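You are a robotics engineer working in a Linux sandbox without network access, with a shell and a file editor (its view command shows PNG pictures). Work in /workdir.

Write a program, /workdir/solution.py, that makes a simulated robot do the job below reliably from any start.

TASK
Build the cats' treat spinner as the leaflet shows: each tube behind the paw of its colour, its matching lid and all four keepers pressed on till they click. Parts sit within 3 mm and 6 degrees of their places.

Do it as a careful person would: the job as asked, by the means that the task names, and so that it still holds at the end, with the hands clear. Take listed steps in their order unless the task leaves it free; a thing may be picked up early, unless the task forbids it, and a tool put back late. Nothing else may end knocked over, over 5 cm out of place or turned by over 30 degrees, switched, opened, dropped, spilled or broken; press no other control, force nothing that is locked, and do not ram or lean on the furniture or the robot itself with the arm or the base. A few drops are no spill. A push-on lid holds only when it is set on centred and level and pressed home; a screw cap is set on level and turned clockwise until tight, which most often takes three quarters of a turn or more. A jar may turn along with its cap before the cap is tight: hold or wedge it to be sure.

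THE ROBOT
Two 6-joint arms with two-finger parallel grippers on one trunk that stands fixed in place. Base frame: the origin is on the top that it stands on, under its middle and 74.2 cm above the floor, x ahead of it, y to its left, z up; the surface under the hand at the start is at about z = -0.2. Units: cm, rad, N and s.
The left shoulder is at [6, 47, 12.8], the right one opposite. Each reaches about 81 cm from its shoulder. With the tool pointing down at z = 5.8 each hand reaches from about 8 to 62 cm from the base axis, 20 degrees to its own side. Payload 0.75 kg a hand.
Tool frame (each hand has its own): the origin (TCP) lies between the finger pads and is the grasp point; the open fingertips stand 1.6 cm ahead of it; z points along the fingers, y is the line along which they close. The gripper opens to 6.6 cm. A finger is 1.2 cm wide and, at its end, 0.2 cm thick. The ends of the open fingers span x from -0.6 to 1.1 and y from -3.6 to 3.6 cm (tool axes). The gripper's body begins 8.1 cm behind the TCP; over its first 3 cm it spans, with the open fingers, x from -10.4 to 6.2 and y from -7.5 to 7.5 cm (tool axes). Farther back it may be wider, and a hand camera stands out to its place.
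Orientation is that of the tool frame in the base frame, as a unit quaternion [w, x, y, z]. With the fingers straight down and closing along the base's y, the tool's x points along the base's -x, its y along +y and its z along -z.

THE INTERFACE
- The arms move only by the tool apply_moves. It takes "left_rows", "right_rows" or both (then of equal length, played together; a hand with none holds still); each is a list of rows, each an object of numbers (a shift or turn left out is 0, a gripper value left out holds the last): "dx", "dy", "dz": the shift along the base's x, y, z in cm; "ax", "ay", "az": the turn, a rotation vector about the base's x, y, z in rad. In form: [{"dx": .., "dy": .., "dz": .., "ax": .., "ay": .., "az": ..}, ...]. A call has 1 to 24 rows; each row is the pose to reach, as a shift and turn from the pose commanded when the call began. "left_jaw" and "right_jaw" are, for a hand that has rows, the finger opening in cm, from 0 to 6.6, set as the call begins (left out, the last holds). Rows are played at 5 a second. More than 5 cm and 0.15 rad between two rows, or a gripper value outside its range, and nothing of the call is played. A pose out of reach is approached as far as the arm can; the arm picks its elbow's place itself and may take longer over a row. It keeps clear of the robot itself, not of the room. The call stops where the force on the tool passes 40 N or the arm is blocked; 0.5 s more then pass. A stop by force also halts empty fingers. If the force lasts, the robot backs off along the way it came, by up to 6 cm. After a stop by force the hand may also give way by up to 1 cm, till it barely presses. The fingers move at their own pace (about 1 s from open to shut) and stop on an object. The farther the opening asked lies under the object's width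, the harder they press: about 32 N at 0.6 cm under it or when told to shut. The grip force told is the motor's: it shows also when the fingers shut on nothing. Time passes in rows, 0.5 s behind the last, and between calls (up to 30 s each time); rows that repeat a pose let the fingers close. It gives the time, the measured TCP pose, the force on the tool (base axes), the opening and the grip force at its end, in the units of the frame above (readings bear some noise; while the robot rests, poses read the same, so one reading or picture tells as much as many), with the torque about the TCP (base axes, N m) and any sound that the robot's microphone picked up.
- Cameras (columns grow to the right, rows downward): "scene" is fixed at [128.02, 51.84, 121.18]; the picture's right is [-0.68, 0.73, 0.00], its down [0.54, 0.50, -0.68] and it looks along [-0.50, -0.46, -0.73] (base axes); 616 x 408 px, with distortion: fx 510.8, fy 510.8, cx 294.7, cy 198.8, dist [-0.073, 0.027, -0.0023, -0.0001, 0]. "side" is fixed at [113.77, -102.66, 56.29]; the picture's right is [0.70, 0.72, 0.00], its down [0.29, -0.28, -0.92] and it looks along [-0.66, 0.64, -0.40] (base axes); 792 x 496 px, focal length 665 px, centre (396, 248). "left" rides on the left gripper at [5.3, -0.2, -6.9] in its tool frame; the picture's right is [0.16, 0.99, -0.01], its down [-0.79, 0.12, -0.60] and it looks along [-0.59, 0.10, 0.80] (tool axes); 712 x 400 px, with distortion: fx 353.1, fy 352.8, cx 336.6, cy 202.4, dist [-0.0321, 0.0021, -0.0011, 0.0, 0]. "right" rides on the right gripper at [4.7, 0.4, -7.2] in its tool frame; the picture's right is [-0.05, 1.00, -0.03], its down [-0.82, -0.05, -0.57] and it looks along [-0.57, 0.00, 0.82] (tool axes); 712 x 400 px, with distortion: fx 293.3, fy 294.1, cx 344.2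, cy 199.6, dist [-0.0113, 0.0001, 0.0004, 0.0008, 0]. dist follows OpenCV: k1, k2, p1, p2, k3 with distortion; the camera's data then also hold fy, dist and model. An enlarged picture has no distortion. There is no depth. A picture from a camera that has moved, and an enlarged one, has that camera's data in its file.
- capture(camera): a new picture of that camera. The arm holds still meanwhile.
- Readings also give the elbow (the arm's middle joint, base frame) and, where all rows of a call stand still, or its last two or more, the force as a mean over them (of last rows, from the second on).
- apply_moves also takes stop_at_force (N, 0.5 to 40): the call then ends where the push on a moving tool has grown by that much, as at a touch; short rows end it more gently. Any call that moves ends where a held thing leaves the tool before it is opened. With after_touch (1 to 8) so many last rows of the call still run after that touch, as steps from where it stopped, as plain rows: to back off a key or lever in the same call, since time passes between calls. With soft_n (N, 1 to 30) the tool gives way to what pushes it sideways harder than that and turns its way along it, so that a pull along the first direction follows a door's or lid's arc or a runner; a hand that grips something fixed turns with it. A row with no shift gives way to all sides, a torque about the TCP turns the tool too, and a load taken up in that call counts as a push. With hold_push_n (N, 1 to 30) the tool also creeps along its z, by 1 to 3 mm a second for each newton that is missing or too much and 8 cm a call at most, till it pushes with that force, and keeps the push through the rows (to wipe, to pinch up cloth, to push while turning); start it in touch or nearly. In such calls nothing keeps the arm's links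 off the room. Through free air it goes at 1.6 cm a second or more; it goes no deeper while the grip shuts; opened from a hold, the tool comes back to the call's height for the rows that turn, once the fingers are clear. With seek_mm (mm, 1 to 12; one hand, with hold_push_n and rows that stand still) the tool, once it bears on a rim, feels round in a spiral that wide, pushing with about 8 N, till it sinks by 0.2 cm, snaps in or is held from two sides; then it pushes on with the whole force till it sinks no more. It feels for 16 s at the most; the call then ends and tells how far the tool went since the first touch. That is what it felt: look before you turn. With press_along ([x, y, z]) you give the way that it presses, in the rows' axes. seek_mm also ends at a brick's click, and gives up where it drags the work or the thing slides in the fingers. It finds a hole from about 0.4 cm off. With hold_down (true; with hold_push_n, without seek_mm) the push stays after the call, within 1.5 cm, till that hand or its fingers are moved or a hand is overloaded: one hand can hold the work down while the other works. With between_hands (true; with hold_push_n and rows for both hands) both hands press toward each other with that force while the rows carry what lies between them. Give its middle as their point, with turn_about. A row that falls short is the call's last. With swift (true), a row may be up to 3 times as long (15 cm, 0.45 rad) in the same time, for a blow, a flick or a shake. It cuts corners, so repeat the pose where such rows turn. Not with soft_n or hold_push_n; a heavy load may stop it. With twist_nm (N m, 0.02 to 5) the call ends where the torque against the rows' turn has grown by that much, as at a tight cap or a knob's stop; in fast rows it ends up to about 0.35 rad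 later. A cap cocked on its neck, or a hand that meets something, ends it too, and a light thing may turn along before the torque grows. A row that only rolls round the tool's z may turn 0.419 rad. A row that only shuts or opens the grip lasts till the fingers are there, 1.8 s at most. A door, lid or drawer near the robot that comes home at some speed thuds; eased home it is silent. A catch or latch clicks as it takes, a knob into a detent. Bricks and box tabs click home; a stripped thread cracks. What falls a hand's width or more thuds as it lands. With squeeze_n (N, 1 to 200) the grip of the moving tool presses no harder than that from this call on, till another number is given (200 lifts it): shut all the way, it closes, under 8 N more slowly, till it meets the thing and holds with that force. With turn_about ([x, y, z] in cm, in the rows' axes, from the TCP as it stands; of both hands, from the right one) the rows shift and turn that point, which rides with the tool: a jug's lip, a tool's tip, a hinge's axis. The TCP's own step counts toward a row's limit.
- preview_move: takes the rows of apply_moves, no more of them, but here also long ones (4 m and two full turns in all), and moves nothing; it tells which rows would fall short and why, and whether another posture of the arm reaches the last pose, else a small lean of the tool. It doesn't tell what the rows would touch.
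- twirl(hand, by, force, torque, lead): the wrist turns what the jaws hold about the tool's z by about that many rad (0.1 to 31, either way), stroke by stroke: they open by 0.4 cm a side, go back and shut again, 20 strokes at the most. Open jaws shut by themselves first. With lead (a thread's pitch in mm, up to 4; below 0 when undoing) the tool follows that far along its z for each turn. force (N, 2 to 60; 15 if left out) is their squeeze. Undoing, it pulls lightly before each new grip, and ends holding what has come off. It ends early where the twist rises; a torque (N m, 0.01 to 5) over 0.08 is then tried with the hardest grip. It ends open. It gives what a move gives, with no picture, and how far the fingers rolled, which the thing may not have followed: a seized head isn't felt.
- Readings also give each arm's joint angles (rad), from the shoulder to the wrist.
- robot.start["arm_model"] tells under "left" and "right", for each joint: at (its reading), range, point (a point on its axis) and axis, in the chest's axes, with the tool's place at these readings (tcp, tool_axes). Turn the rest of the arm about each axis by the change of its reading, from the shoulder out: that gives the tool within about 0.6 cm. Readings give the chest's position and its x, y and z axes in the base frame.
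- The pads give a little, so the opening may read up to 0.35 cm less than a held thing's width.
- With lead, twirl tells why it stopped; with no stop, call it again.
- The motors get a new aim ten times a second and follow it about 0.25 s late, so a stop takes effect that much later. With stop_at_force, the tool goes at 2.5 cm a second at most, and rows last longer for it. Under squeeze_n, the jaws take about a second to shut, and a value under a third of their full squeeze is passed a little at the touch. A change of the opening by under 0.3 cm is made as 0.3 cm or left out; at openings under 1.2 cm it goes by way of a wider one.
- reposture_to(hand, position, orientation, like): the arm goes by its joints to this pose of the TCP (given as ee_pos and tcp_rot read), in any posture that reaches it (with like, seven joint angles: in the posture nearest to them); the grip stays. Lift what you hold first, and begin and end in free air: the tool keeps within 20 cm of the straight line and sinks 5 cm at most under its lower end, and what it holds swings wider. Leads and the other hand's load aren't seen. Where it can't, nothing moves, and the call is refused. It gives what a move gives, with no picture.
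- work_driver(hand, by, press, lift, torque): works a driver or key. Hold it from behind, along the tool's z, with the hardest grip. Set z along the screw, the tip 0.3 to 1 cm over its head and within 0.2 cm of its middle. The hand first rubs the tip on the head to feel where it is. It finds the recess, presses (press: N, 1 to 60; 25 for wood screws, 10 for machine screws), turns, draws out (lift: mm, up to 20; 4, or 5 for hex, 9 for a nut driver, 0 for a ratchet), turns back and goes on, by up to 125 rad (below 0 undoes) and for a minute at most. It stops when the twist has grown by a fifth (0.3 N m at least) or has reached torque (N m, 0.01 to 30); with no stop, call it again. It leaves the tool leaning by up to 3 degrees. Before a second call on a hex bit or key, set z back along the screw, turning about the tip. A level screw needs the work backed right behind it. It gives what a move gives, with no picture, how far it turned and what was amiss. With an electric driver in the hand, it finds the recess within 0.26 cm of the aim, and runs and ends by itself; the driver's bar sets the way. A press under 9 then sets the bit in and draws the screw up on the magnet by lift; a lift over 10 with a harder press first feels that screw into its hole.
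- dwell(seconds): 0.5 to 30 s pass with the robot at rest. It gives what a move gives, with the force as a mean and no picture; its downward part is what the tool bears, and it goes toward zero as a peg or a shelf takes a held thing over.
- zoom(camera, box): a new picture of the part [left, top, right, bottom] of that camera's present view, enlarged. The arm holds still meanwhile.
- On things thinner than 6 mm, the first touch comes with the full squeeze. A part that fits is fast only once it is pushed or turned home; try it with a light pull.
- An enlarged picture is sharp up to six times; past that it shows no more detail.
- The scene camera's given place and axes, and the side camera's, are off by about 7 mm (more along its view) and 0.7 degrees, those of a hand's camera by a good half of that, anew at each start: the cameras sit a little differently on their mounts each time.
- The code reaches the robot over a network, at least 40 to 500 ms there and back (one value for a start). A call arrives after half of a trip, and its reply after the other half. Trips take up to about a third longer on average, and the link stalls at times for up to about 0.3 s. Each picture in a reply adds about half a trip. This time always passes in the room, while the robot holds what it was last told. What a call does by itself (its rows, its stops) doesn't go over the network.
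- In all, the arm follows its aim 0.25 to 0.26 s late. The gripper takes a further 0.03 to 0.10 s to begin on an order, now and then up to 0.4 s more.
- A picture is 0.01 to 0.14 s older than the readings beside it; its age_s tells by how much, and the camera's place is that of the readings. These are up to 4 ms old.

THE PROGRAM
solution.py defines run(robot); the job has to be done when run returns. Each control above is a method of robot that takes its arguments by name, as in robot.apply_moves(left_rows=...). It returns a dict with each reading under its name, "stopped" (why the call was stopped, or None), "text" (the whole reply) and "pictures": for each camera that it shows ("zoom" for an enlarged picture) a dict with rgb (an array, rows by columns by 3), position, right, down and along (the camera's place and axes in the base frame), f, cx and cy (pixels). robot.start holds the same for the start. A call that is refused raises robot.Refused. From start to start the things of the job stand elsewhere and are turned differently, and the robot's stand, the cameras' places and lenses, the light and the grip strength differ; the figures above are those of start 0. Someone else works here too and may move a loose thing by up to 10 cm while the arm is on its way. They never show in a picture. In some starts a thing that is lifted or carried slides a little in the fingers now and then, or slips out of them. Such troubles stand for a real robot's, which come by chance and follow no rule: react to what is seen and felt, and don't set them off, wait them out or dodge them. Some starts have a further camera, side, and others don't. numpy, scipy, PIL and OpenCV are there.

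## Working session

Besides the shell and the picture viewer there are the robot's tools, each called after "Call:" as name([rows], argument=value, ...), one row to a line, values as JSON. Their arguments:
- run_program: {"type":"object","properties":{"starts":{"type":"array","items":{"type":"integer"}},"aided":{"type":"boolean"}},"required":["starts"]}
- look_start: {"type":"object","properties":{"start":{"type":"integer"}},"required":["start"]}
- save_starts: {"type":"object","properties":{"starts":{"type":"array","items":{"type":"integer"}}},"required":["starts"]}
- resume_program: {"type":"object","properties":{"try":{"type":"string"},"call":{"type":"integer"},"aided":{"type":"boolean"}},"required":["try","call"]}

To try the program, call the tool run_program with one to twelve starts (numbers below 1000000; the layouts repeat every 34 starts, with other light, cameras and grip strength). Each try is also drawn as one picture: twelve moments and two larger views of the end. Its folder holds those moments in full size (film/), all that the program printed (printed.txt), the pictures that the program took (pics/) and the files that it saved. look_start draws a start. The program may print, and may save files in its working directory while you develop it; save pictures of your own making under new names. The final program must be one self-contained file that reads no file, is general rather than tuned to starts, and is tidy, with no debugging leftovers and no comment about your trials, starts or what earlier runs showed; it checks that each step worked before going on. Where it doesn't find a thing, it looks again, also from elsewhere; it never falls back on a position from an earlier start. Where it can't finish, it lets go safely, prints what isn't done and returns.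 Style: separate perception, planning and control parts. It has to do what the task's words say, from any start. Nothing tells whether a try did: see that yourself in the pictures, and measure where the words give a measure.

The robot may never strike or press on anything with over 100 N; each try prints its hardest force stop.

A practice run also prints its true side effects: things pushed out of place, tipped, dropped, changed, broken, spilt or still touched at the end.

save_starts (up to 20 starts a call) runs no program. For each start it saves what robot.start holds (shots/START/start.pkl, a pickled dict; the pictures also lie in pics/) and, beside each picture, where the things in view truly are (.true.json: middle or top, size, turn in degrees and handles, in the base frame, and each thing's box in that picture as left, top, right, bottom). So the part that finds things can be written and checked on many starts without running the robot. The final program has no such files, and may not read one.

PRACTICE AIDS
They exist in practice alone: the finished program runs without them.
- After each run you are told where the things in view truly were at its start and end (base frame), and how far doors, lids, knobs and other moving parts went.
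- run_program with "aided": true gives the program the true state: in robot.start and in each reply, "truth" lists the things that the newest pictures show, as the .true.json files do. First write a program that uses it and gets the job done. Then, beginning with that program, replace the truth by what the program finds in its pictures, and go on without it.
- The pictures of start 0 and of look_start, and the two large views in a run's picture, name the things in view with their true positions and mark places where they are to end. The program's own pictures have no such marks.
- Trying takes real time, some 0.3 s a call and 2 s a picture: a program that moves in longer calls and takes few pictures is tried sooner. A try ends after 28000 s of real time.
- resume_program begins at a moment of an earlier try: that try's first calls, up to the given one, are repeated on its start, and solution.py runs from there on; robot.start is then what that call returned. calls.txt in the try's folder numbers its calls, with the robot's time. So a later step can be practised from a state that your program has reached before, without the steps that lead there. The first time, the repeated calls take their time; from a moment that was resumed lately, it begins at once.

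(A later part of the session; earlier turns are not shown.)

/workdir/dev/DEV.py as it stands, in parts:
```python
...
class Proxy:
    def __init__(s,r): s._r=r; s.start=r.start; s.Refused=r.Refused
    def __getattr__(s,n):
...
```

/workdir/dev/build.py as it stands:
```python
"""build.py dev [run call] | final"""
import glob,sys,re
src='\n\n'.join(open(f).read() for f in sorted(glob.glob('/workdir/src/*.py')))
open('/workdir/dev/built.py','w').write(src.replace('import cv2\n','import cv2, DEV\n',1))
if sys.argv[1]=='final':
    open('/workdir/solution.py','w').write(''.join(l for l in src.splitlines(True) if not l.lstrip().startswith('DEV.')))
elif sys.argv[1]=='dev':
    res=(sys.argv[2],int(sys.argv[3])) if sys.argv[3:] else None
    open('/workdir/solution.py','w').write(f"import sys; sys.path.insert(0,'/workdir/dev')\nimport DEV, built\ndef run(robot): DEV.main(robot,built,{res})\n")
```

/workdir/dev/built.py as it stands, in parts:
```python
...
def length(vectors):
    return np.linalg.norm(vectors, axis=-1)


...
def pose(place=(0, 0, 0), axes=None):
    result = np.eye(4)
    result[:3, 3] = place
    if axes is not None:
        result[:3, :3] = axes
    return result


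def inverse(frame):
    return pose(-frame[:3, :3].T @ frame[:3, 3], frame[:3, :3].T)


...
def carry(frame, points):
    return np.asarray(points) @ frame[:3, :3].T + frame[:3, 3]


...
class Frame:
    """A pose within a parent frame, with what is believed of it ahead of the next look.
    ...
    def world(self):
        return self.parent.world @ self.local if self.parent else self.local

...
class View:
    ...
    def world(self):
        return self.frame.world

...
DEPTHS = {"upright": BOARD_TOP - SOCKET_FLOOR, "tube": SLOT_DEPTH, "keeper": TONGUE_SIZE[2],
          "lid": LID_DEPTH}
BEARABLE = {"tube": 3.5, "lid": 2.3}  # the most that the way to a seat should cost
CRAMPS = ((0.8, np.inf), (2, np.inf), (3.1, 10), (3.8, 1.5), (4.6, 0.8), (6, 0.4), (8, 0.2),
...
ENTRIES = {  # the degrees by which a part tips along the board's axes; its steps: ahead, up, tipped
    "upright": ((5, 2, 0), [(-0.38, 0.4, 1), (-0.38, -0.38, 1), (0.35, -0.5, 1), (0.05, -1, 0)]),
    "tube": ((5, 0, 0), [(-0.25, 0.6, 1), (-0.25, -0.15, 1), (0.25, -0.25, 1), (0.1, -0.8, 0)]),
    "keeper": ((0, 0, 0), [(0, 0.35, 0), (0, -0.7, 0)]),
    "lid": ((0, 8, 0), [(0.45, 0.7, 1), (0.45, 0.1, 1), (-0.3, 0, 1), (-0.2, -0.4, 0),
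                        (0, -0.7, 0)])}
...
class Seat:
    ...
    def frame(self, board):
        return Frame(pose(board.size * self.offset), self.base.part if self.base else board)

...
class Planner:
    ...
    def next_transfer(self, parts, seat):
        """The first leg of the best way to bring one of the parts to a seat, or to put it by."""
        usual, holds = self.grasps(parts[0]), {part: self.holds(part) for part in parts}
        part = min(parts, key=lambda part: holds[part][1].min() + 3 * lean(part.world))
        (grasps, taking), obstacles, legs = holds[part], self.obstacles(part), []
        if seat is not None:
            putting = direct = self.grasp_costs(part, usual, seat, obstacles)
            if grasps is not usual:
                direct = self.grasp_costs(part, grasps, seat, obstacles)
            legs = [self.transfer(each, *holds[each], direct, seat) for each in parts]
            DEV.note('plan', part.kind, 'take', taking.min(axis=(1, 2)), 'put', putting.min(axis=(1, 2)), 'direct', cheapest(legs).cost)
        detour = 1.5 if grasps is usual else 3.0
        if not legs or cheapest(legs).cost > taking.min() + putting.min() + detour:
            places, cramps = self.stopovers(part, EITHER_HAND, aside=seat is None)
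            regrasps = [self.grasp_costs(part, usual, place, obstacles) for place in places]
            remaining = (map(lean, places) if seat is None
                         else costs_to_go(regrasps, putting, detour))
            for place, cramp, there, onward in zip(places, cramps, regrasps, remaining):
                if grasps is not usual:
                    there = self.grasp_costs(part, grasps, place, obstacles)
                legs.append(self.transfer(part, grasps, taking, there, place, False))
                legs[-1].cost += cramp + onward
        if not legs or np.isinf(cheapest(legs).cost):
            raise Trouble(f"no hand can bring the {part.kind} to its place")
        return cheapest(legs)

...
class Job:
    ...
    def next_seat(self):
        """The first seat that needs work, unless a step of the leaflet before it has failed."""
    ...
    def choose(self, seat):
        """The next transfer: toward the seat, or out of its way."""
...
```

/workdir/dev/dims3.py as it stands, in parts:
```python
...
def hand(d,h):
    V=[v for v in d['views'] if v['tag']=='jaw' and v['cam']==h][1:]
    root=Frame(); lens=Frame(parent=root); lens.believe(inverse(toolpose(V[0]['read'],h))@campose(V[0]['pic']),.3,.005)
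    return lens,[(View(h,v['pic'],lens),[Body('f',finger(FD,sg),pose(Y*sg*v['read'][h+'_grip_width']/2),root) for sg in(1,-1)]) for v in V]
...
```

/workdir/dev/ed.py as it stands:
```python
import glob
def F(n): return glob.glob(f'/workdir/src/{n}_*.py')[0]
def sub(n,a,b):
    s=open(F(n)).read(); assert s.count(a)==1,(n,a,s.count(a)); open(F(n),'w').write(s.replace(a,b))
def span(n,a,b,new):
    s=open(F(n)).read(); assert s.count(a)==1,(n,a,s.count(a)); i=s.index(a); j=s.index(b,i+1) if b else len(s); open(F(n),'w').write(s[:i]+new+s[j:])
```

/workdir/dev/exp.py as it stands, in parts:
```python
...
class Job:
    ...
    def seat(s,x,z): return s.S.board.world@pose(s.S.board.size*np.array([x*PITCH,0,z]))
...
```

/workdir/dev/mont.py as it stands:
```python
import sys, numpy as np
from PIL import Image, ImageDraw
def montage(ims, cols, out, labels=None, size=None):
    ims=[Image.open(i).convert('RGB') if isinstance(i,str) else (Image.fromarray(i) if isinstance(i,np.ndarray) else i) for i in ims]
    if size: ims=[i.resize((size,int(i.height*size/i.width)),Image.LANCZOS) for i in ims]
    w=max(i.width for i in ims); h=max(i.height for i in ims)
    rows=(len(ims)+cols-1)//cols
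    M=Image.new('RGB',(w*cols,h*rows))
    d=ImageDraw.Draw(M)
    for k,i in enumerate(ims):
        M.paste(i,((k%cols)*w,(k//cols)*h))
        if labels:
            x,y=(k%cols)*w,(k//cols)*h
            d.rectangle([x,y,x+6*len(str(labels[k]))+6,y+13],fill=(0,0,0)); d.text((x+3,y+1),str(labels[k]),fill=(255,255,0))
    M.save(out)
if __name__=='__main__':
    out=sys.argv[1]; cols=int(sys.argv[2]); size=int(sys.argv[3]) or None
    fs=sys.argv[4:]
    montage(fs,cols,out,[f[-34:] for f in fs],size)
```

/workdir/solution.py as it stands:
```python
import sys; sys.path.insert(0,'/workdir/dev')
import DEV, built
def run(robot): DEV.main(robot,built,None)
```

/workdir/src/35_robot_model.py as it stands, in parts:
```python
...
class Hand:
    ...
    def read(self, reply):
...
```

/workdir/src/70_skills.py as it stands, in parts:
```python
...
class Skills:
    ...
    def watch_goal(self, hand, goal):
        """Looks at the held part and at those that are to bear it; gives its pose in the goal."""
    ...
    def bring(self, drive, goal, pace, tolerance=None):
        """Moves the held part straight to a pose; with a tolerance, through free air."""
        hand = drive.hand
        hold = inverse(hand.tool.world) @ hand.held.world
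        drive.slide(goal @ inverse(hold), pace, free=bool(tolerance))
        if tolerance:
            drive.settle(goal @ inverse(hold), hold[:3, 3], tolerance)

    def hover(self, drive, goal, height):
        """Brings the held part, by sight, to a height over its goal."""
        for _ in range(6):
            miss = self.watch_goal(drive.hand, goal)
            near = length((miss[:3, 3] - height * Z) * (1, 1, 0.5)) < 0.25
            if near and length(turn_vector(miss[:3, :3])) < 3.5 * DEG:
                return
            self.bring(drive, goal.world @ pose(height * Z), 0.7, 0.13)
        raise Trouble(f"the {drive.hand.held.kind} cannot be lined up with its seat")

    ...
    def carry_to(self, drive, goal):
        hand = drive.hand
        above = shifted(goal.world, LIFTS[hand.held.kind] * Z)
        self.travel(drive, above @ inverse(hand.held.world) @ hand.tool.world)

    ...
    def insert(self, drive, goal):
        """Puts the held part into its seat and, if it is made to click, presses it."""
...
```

```bash
cd /workdir/dev; awk '/^== ckpt/{c=$3} /look 40 /{print c; exit}' ../runs/032_start3411/log.txt; cat >> hook.py <<'E'
def ups(job):
    sk,scene=job.skills,job.scene; seat=job.next_seat(); tr=job.choose(seat); drive=sk.drives[tr.side]; hand=drive.hand; part=hand.held
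    parent=seat.frame(scene.board).parent; goal=Frame(inverse(parent.world)@tr.goal,parent); depth=part.size*DEPTHS[part.kind]
    sk.carry_to(drive,goal); DEV.quiet=True; DEV.record=lambda *a:0; DEV.looked=lambda *a:0
    for name,entry in UPS.items():
      ENTRIES[part.kind]=entry; res=[]
      for k in range(8):
        try:
            sk.hover(drive,goal,depth+.55); first,*steps=sk.planner.entry(hand,goal.world@pose(depth*Z),k); sk.bring(drive,first,.7,.12)
            for s in steps: sk.bring(drive,s,.2)
            res.append(round(float(carry(inverse(goal.world),part.place)[2]-depth),1))
            sk.bring(drive,goal.world@pose((depth+.7)*Z),.5)
        except Trouble as e: print(e)
      print('EXP',name,res)
S0=[(-0.38, 0.4, 1), (-0.38, -0.38, 1), (0.35, -0.5, 1), (0.05, -1, 0)]
S1=[(-.25,.4,1),(-.25,-.28,1),(.35,-.38,1),(.05,-1,0)]
S2=[(-.25,.5,1),(-.25,-.2,1),(.4,-.3,1),(.3,-.4,0),(0,-1,0)]
UPS={'A':((5,2,0),S0),'B':((5,2,0),S1),'C':((9,4,0),S1),'D':((9,4,0),S2),'E':((5,2,0),S2)}
E
python3 build.py dev; ./mk 032_start3411 $(awk '/^== ckpt/{c=$3} /look 40 /{print c; exit}' ../runs/032_start3411/log.txt) ups; cat ../solution.py | tail -1
```

```text
288
def run(robot): DEV.main(robot,built,('032_start3411',288),hook.ups)
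```

Call:
resume_program(try="032_start3411", call=288, aided=true)

```text
start 3411: the program ran to its end; ended at 1143 s after 627 calls; force stops 0; side effects: paws board is still touched; paws upright1 is still touched; picture: runs/033_start3411/film.png
truly, at the start (base frame, cm): spinner board middle [52.2, -1.8, 1.0], turned -165.0 degrees; slotted upright middle [53.0, -36.9, 6.8], turned -89.0 degrees; slotted upright middle [52.6, -33.1, 6.8], turned 80.0 degrees; slotted upright middle [52.8, -23.9, 6.8], turned -89.0 degrees; slotted upright middle [52.8, -17.5, 6.8], turned -89.0 degrees; treat tube middle [46.5, 21.0, 5.3], turned 58.0 degrees; treat tube middle [43.0, 39.8, 5.3], turned 0.0 degrees; treat tube middle [45.0, 30.5, 5.3], turned -99.0 degrees; black keeper middle [64.7, -36.8, 1.8], turned 91.0 degrees; black keeper middle [64.7, -28.1, 1.7], turned -105.0 degrees; black keeper middle [64.5, -23.8, 1.8], turned 91.0 degrees; black keeper middle [64.4, -17.3, 1.8], turned 91.0 degrees; tube lid middle [53.4, 40.8, 0.9], turned 150.0 degrees; tube lid middle [55.2, 32.1, 0.9], turned -143.0 degrees; tube lid middle [56.3, 22.2, 0.9], turned 91.0 degrees; green shorts middle [37.3, -60.9, 3.3], its own corners (two of the hem, then the upper outer ends) [[33.9, -66.2, 0.2], [44.6, -63.0, 0.3], [46.5, -65.1, 2.7], [34.1, -70.5, 0.6]], the middle of its top edge [45.9, -60.8, 4.7], 19% lying open
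truly, at the end (base frame, cm): spinner board middle [68.1, -0.8, 0.9], turned -180.0 degrees; slotted upright middle [78.8, -0.8, 6.8], turned 0.0 degrees; slotted upright middle [62.9, -2.7, 9.9], turned 168.0 degrees; slotted upright middle [71.7, -0.7, 6.9], turned 0.0 degrees; slotted upright middle [52.9, -17.7, 6.8], turned -90.0 degrees; treat tube middle [46.4, 21.2, 5.3], turned 57.0 degrees; treat tube middle [43.0, 39.9, 5.3], turned 0.0 degrees; treat tube middle [45.0, 30.6, 5.3], turned -99.0 degrees; black keeper middle [64.7, -37.0, 1.8], turned 90.0 degrees; black keeper middle [64.8, -28.4, 1.7], turned -105.0 degrees; black keeper middle [64.6, -24.1, 1.8], turned 90.0 degrees; black keeper middle [64.6, -17.6, 1.8], turned 90.0 degrees; tube lid middle [53.4, 40.9, 0.9], turned 149.0 degrees; tube lid middle [55.1, 32.2, 0.9], turned -144.0 degrees; tube lid middle [56.2, 22.3, 0.9], turned 90.0 degrees; treat spinner tray middle [58.6, -27.4, 0.9], turned 90.0 degrees
```

```bash
cd /workdir/dev; cat ../runs/033*/log.txt | tail -12 | cut -c1-200
```

```text
EXP A [-0.0, 0.0, 0.0, -1.1, -0.3, -0.1, -0.7, -1.0]
EXP B [-0.6, -1.1, -0.1, -1.1, -1.0, -1.1, -1.0, -1.1]
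EXP C [-0.9, -1.1, -0.7, -1.0, -0.4, -0.1, -0.1, -0.1]
EXP D [-0.3, -0.4, -0.4, 0.3, -0.3, -0.8, -0.7, 0.0]
the upright cannot be lined up with its seat
the upright cannot be lined up with its seat
the upright cannot be lined up with its seat
the board is not seen where it should be
the board is not seen where it should be
the board is not seen where it should be
the board is not seen where it should be
EXP E [0.1]
```

View /workdir/runs/033_start3411/film.png

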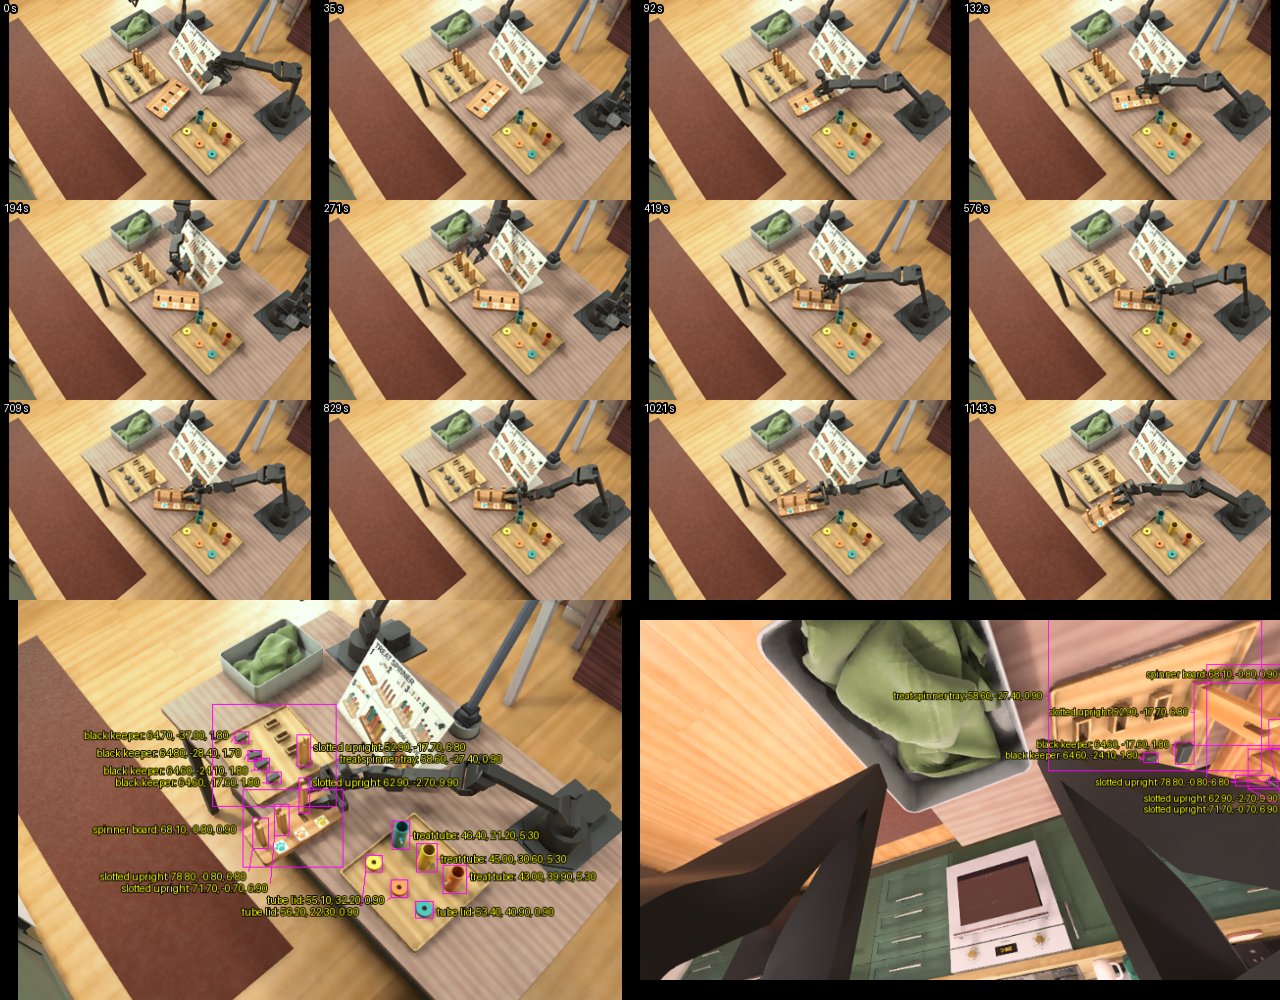

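```bash
cd /workdir/dev; python3 - <<'E'
import sys; sys.path.insert(0,'/workdir/dev')
from ed import sub,span
sub(50,'[(-0.38, 0.4, 1), (-0.38, -0.38, 1), (0.35, -0.5, 1), (0.05, -1, 0)]','[(-0.25, 0.4, 1), (-0.25, -0.28, 1), (0.35, -0.38, 1), (0.05, -1, 0)]')
sub(70,'''        for _ in range(6):
            miss = self.watch_goal(drive.hand, goal)
''','''        start = goal.place
        for _ in range(6):
            miss = self.watch_goal(drive.hand, goal)
            if length(goal.place - start) > 1.5:
                break
''')
sub(50,'''        detour = 1.5 if grasps is usual else 3.0
''','''        detour = DETOURS[part.kind] + 1.5 * (grasps is not usual)
''')
sub(50,'''BEARABLE =''','''DETOURS = {"upright": 3.0, "tube": 1.5, "keeper": 1.5, "lid": 1.5}  # the cost of a stopover
BEARABLE =''')
s=open('DEV.py').read()
s=s.replace("s._r=r; s.start=r.start;","s._r=r; s.start=dict(r.start,pictures={k:v for k,v in r.start['pictures'].items() if not(mono and k=='side')});").replace("G=None;","G=None; mono=False;",1)
open('DEV.py','w').write(s)
E
python3 build.py dev; echo "DEV.mono=True" >> ../solution.py; cat ../solution.py
```

```text
import sys; sys.path.insert(0,'/workdir/dev')
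import DEV, built
def run(robot): DEV.main(robot,built,None)
DEV.mono=True
```

Call:
run_program(starts=[3413,3414,3415,3416], aided=true)

```text
start 3413: the program ran to its end; ended at 1269 s after 779 calls; force stops 0; side effects: none; picture: runs/034_start3413/film.png
truly, at the start (base frame, cm): spinner board middle [53.7, -8.4, 0.5], turned 90.0 degrees; slotted upright middle [47.0, -49.7, 6.5], turned 86.0 degrees; slotted upright middle [47.3, -43.0, 6.5], turned -93.0 degrees; slotted upright middle [47.7, -36.3, 6.5], turned 86.0 degrees; slotted upright middle [48.0, -29.6, 6.5], turned -93.0 degrees; treat tube middle [52.9, 10.8, 4.9], turned -136.0 degrees; treat tube middle [54.1, 31.9, 4.9], turned 149.0 degrees; treat tube middle [57.4, 22.0, 4.9], turned 140.0 degrees; black keeper middle [59.0, -50.3, 1.3], turned 87.0 degrees; black keeper middle [59.4, -43.6, 1.3], turned 87.0 degrees; black keeper middle [59.7, -36.9, 1.3], turned 87.0 degrees; black keeper middle [60.4, -27.9, 1.2], turned -99.0 degrees; tube lid middle [67.6, 21.0, 0.4], turned -79.0 degrees; tube lid middle [63.9, 32.5, 0.4], turned 17.0 degrees; tube lid middle [65.5, 15.4, 0.4], turned 6.0 degrees; treat spinner tray middle [53.3, -40.0, 0.4], turned 87.0 degrees
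truly, at the end (base frame, cm): spinner board middle [41.9, -8.4, 0.5], turned 96.0 degrees; slotted upright middle [40.9, 2.5, 6.8], turned 96.0 degrees; slotted upright middle [41.5, -4.8, 6.8], turned -84.0 degrees; slotted upright middle [42.2, -12.1, 6.8], turned 96.0 degrees; slotted upright middle [43.0, -19.3, 6.8], turned -85.0 degrees; treat tube middle [42.6, -15.7, 9.4], turned -84.0 degrees; treat tube middle [41.9, -8.4, 9.4], turned 95.0 degrees; treat tube middle [41.2, -1.2, 9.4], turned 95.0 degrees; black keeper middle [43.0, -19.3, 13.5], turned 95.0 degrees; black keeper middle [41.5, -4.8, 13.5], turned 96.0 degrees; black keeper middle [42.2, -12.1, 13.5], turned 96.0 degrees; black keeper middle [40.9, 2.5, 13.5], turned -84.0 degrees; tube lid middle [42.7, -15.7, 14.3], turned 109.0 degrees; tube lid middle [41.8, -8.4, 14.3], turned 19.0 degrees; tube lid middle [41.2, -1.2, 14.3], turned -28.0 degrees; green shorts middle [27.6, -67.4, 2.8], its own corners (two of the hem, then the upper outer ends) [[23.3, -71.9, -0.3], [34.4, -70.7, -0.3], [35.9, -73.1, 2.2], [22.7, -76.2, 0.0]], the middle of its top edge [36.0, -68.8, 4.1], 19% lying open

start 3414: the program ran to its end; ended at 1627 s after 1012 calls; force stops 0; side effects: none; picture: runs/034_start3414/film.png
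truly, at the start (base frame, cm): spinner board middle [46.4, -4.5, 0.7], turned -14.0 degrees; slotted upright middle [42.5, -47.3, 6.0], turned -92.0 degrees; slotted upright middle [42.1, -43.3, 6.0], turned -93.0 degrees; slotted upright middle [41.5, -37.9, 6.0], turned -74.0 degrees; slotted upright middle [42.7, -26.9, 6.0], turned -95.0 degrees; treat tube middle [39.3, 13.8, 4.6], turned -143.0 degrees; treat tube middle [41.2, 23.1, 4.6], turned 29.0 degrees; treat tube middle [42.7, 32.1, 4.6], turned 24.0 degrees; black keeper middle [53.3, -47.7, 1.4], turned 88.0 degrees; black keeper middle [53.4, -41.7, 1.4], turned 88.0 degrees; black keeper middle [53.6, -35.7, 1.4], turned 88.0 degrees; black keeper middle [53.8, -29.7, 1.4], turned 88.0 degrees; tube lid middle [52.9, 29.0, 0.6], turned 17.0 degrees; tube lid middle [50.4, 22.4, 0.6], turned 0.0 degrees; tube lid middle [50.0, 14.6, 0.6], turned -135.0 degrees; treat spinner leaflet middle [17.8, -8.7, 12.7], turned 97.0 degrees
truly, at the end (base frame, cm): spinner board middle [37.5, -4.5, 0.7], turned -67.0 degrees; slotted upright middle [36.3, -1.5, 6.3], turned -67.0 degrees; slotted upright middle [33.7, 4.6, 6.3], turned -67.0 degrees; slotted upright middle [38.8, -7.5, 6.3], turned -67.0 degrees; slotted upright middle [41.3, -13.6, 6.3], turned -67.0 degrees; treat tube middle [35.0, 1.4, 8.6], turned -67.0 degrees; treat tube middle [37.5, -4.5, 8.6], turned -67.0 degrees; treat tube middle [40.1, -10.5, 8.6], turned -68.0 degrees; black keeper middle [33.7, 4.6, 12.3], turned 112.0 degrees; black keeper middle [36.3, -1.6, 12.3], turned -67.0 degrees; black keeper middle [38.8, -7.5, 12.3], turned 113.0 degrees; black keeper middle [41.3, -13.5, 12.3], turned 113.0 degrees; tube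 lid middle [35.0, 1.4, 13.0], turned -82.0 degrees; tube lid middle [37.5, -4.5, 13.0], turned 39.0 degrees; tube lid middle [40.1, -10.6, 13.0], turned -68.0 degrees; green shorts middle [25.9, -69.9, 3.1], its own corners (two of the hem, then the upper outer ends) [[22.2, -75.0, 0.0], [33.1, -72.3, 0.0], [34.9, -74.5, 2.4], [22.2, -79.3, 0.3]], the middle of its top edge [34.5, -70.2, 4.4], 19% lying open

start 3415: the program ran to its end; ended at 1225 s after 902 calls; force stops 0; side effects: none; picture: runs/034_start3415/film.png
truly, at the start (base frame, cm): spinner board middle [49.1, -12.6, 1.4], turned 0.0 degrees; slotted upright middle [38.8, -52.7, 7.5], turned -106.0 degrees; slotted upright middle [40.7, -46.1, 7.5], turned -106.0 degrees; slotted upright middle [42.5, -39.5, 7.5], turned -106.0 degrees; slotted upright middle [43.9, -30.2, 7.5], turned -95.0 degrees; treat tube middle [46.1, 13.2, 5.8], turned -8.0 degrees; treat tube middle [50.2, 21.8, 5.8], turned -36.0 degrees; treat tube middle [52.1, 29.7, 5.8], turned -37.0 degrees; black keeper middle [50.7, -56.1, 2.2], turned 74.0 degrees; black keeper middle [52.5, -47.4, 2.1], turned -107.0 degrees; black keeper middle [55.6, -41.0, 2.1], turned -119.0 degrees; black keeper middle [56.3, -36.2, 2.2], turned 74.0 degrees; tube lid middle [56.7, 14.0, 1.2], turned 146.0 degrees; tube lid middle [60.5, 19.3, 1.2], turned -144.0 degrees; tube lid middle [62.7, 30.4, 1.2], turned 175.0 degrees; treat spinner leaflet middle [22.1, -16.2, 12.2], turned 87.0 degrees
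truly, at the end (base frame, cm): spinner board middle [45.2, -13.4, 1.4], turned -20.0 degrees; slotted upright middle [34.6, -9.4, 7.8], turned 160.0 degrees; slotted upright middle [55.8, -17.3, 7.8], turned -20.0 degrees; slotted upright middle [41.7, -12.1, 7.8], turned 160.0 degrees; slotted upright middle [48.7, -14.7, 7.8], turned -20.0 degrees; treat tube middle [38.2, -10.8, 10.5], turned -20.0 degrees; treat tube middle [45.3, -13.3, 10.5], turned 160.0 degrees; treat tube middle [52.3, -16.0, 10.5], turned 159.0 degrees; black keeper middle [34.5, -9.4, 14.6], turned -20.0 degrees; black keeper middle [55.8, -17.3, 14.6], turned -21.0 degrees; black keeper middle [48.7, -14.7, 14.6], turned 160.0 degrees; black keeper middle [41.7, -12.1, 14.6], turned -20.0 degrees; tube lid middle [38.2, -10.8, 15.5], turned 156.0 degrees; tube lid middle [45.3, -13.3, 15.5], turned 86.0 degrees; tube lid middle [52.3, -16.0, 15.5], turned 69.0 degrees; green shorts middle [22.4, -72.2, 3.6], its own corners (two of the hem, then the upper outer ends) [[18.1, -76.7, 0.5], [29.2, -75.6, 0.5], [30.7, -78.0, 2.9], [17.4, -80.9, 0.8]], the middle of its top edge [30.9, -73.7, 4.9], 19% lying open

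start 3416: the program ran to its end; ended at 1324 s after 911 calls; force stops 0; side effects: none; picture: runs/034_start3416/film.png
truly, at the start (base frame, cm): spinner board middle [50.3, -11.1, 1.3], turned 157.0 degrees; slotted upright middle [42.8, -51.1, 7.3], turned -95.0 degrees; slotted upright middle [43.4, -44.4, 7.3], turned 86.0 degrees; slotted upright middle [44.1, -37.6, 7.3], turned -95.0 degrees; slotted upright middle [44.7, -30.8, 7.3], turned -95.0 degrees; treat tube middle [44.1, 11.4, 5.7], turned 144.0 degrees; treat tube middle [46.3, 28.4, 5.7], turned 112.0 degrees; treat tube middle [47.8, 19.5, 5.7], turned 162.0 degrees; black keeper middle [55.0, -52.3, 2.1], turned 85.0 degrees; black keeper middle [55.6, -45.5, 2.1], turned 85.0 degrees; black keeper middle [56.2, -38.7, 2.1], turned 85.0 degrees; black keeper middle [55.3, -34.0, 2.0], turned -103.0 degrees; tube lid middle [58.6, 23.6, 1.1], turned -105.0 degrees; tube lid middle [59.3, 14.0, 1.1], turned -81.0 degrees; tube lid middle [58.2, 30.6, 1.1], turned 122.0 degrees; treat spinner leaflet middle [22.3, 1.0, 12.5], turned 93.0 degrees
truly, at the end (base frame, cm): spinner board middle [47.7, -14.4, 1.3], turned 178.0 degrees; slotted upright middle [36.6, -14.1, 7.7], turned 178.0 degrees; slotted upright middle [44.0, -14.3, 7.7], turned 178.0 degrees; slotted upright middle [51.5, -14.6, 7.7], turned -2.0 degrees; slotted upright middle [58.8, -14.9, 7.7], turned -2.0 degrees; treat tube middle [55.1, -14.7, 10.3], turned -2.0 degrees; treat tube middle [47.8, -14.4, 10.3], turned -2.0 degrees; treat tube middle [40.4, -14.3, 10.3], turned -2.0 degrees; black keeper middle [58.8, -14.9, 14.4], turned -3.0 degrees; black keeper middle [36.7, -14.1,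 14.4], turned -2.0 degrees; black keeper middle [51.5, -14.6, 14.4], turned -2.0 degrees; black keeper middle [44.0, -14.3, 14.4], turned 178.0 degrees; tube lid middle [55.1, -14.7, 15.3], turned 12.0 degrees; tube lid middle [47.8, -14.4, 15.3], turned -157.0 degrees; tube lid middle [40.4, -14.3, 15.3], turned -16.0 degrees; green shorts middle [26.4, -70.6, 3.5], its own corners (two of the hem, then the upper outer ends) [[22.4, -75.4, 0.4], [33.4, -73.6, 0.5], [35.1, -76.0, 2.9], [22.0, -79.6, 0.7]], the middle of its top edge [35.0, -71.6, 4.9], 19% lying open
```

```bash
cd /workdir/dev; ./sum
```

```text
034_start3413 
   [c0 l0] WEED upright [47.87 -31.13 .14] .18 72.87
   s=1.04 bR24 bR12 tL24> tR12 lL24> lR33 uR42 uR24 uR0 uR0 tL24 tL42!W69 tR0 kR33p14 kR24p14 kR12p18 kR0p14 lL33!W111!B114!B116!W118!B118p18 lL42!W125!W126!B127p18 lR0 
   [c710 l134] Trouble: the lid is not seen where it should be.
   [c718 l134] follow tray [.04 .56 . . -. 3.14] .52
   [c726 l134] FOUND lid [49.88 -67.03 -.49] 1.78 [.65 .48] TRUE err [-.05 .62 -.08] tilt 0 foot,top [. 1.24]
   lR12p14 END calls 779 real 1753 cpu 173
034_start3414 s=.93 bR24 uR0 uR0 uR12!W21 uR24 tL42!W37!W38 tL24 
   [c251 l43] Trouble: there is no free way for the arm.
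   [c251 l43] follow board [. . . . . .] .49
   [c251 l43] held .71 [-.01 -. .01 . . .]
  !W45 tL12 kR0p18 kR12!W67p14 kR24!W71!W72p14 kR33p14 lL42!W87!W89!B89!B91!B93!B95!B98!B100 
   [c482 l100] Trouble: the lid does not go into its seat.
   [c560 l100] held .56 [-. .02 . .01 . -.]
   lL42p14 lL24!B116!W118!B118!W121 
   [c635 l124] Trouble: the lid cannot be lined up with its seat.
   [c635 l124] UNSEATED tube [2.55 -.21 10.42] .24
   [c692 l124] GONE tube [38.56 -6.05 10.05] .18
   [c692 l124] held .61 [.05 .03 -.08 .01 -.14 -.]
  !W126 
   [c715 l127] FOUND tube [37.82 -3.93 10.3] .61 [.56 .46] TRUE err [-.11 -.05 .06] tilt 0 foot,top [4.8 14.83]
   lL24!W134!B134!W136!B136!B139!B141!W143!B143!W144p14 lL12!W149 
   [c835 l152] Trouble: the board is not seen where it should be.
   [c852 l152] held .59 [-.03 .02 .04 .02 . -.]
  p14 
   [c885 l156] GONE tube [35.47 2.01 10.31] .1
   -t -l END calls 1012 real 2377 cpu 296
034_start3415 s=1.07 bR24 bR24 lL42> lR0 lL24> lR12 uR24 uR24 uR12 uR12 tL12> tR33 tL12> 
   [c416 l74] Trouble: the tube is not seen where it should be.
   [c427 l74] FOUND tube [47.59 21.21 2.22] 90.37 [.51 .37] TRUE err [-.18 -.18 -.03] tilt 90 foot,top [-.93 5.59]
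   [c427 l75] FOUND tube [47.86 21.38 2.49] 89.3 [.61 .42] TRUE err [.09 -.02 .21] tilt 90 foot,top [-.93 5.59]
   tL50> tR33 tL42 kR24p14 kR24p18 kR12p18 kR0p18 lR33!W125!W129!W130!W131!W132!B132!W133!W135!B135!W137!W138!B138p9 lR12!W148!B148p9 lL42p18 END calls 902 real 1761 cpu 241
034_start3416 
   [c0 l0] WEED upright [63.39 -40.7 .27] .01 231.7
   [c0 l0] WEED upright [42.24 -50.03 .24] .25 100.7
   s=1.06 ['upright', 'upright'] 
   [c37 l1] FOUND upright [45.99 -25.12 3.47] 89.99 [.41 .41] TRUE err [8.39 5.22 -3.65] tilt 0 foot,top [.47 13.45]
   [c37 l2] FOUND upright [65. 16.9 3.14] 80.33 [.4 .3] TRUE err [19.15 41.24 -2.82] tilt 0 foot,top [.47 13.45]
   [c37 l3] FOUND upright [44.47 -31.1 1.77] .83 [.57 .52] TRUE err [.07 -.05 1.52] tilt 0 foot,top [.47 13.45]
   [c37 l4] FOUND upright [36.14 -23.75 3.] 90.27 [.4 .4] TRUE err [-1.46 6.55 -4.15] tilt 0 foot,top [.47 13.45]
   [c37 l5] FOUND upright [65.4 5.28 1.26] 88.74 [.41 .36] TRUE err [20.97 43.11 -5.71] tilt 0 foot,top [.47 13.45]
   [c37 l6] FOUND upright [44.88 -34.57 2.28] 1.53 [.59 .56] TRUE err [.47 -3.42 2.03] tilt 0 foot,top [.47 13.45]
   bR12 lL24> lR12 uR33!W25 uR12 
   [c228 l31] Trouble: the upright is not seen where it should be.
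   [c240 l31] FOUND upright [43.88 -37.87 .35] .68 [.61 .54] TRUE err [-.02 -.13 .11] tilt 0 foot,top [.47 13.45]
   uR24 uR24 uR12 tL12> tR33 tL12> tR24 tL12> tR24 kR33p18 kR24p18 kR12p14 kR0p18 lR33!W124p14 lL24> lR24p9 lL12> lR24!W149p18 END calls 911 real 1765 cpu 275
```

```bash
cd /workdir/dev; grep -v "^hue\|seated\|route" ../runs/034_start3416/log.txt | head -34 | cut -c1-120; python3 mont.py ../view/a.jpg 1 1500 ../runs/034_start3416/look/001.jpg
```

```text
camera left [0.96 0.95 0.97] [0.06 0.2  0.16]
camera right [0.93 0.91 0.93] [0.17 0.2  1.43]
adopt tray [0.41 0.28 0.2 ] [ 48.39 -40.99  -0.42]
adopt upright [0.69 0.63 0.61] [ 62.6  -41.75   0.18]
adopt upright [0.63 0.61 0.46] [ 41.95 -45.67   0.18]
adopt upright [0.65 0.52 0.42] [ 41.25 -52.61   0.18]
adopt upright [0.52 0.42 0.4 ] [ 41.41 -50.99   0.17]
adopt keeper [0.71 0.7  0.68] [ 54.24 -47.11   1.9 ]
adopt keeper [0.7  0.68 0.59] [ 54.95 -40.19   1.9 ]
adopt keeper [0.68 0.59 0.34] [ 53.52 -54.11   1.9 ]
adopt keeper [0.59 0.34 0.33] [ 53.92 -35.3    1.89]
adopt tray [0.67 0.66 0.56] [52.26 21.35 -0.4 ]
adopt tube [0.47 0.22 0.13] [43.11 11.01  7.22]
adopt tube [0.64 0.62] [46.96 19.21  7.22]
adopt tube [0.62] [45.57 28.21  7.22]
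adopt lid [0.76 0.12] [57.91 23.35  0.12]
adopt lid [0.73 0.67 0.49] [57.56 30.39  0.12]
adopt lid [0.67 0.49 0.27] [58.52 13.61  0.12]
adopt leaflet [0.58 0.42 0.29] [29.95  2.54 -0.44]
adopt basket [0.55 0.37 0.34] [ 25.49 -72.15  -0.44]
WEED upright [ 63.39 -40.7    0.27] 0.01 231.7
WEED upright [ 42.24 -50.03   0.24] 0.25 100.7
adopt upright [0.36 0.35 0.28] [ 43.75 -32.61   0.28]
adopt upright [0.36 0.35 0.28] [ 43.75 -32.61   0.28]
  drawn 1 survey
glance left 0.71 [ 0.85  0.28 -0.18  2.3   2.13  0.44]
glance left 0.67 [ 0.84  0.33 -0.29  1.99  1.93 -1.06]
glance right 0.72 [ 0.56  0.06 -0.07 -2.41 -1.58  0.75]
glance right 0.71 [ 0.55  0.46 -0.21 -2.43 -1.7   0.8 ]
paws [-15490.04   4697.99    -41.96]
size 1.06 ['teal', 'orange', 'yellow'] lacking ['upright', 'upright']
== ckpt 37 t=47 real 62
astray [0.36 0.34 0.31]
FOUND upright [ 45.99 -25.12   3.47] 89.99 [0.41 0.41] TRUE err [ 8.39  5.22 -3.65] tilt 0 foot,top [ 0.47 13.45]
```

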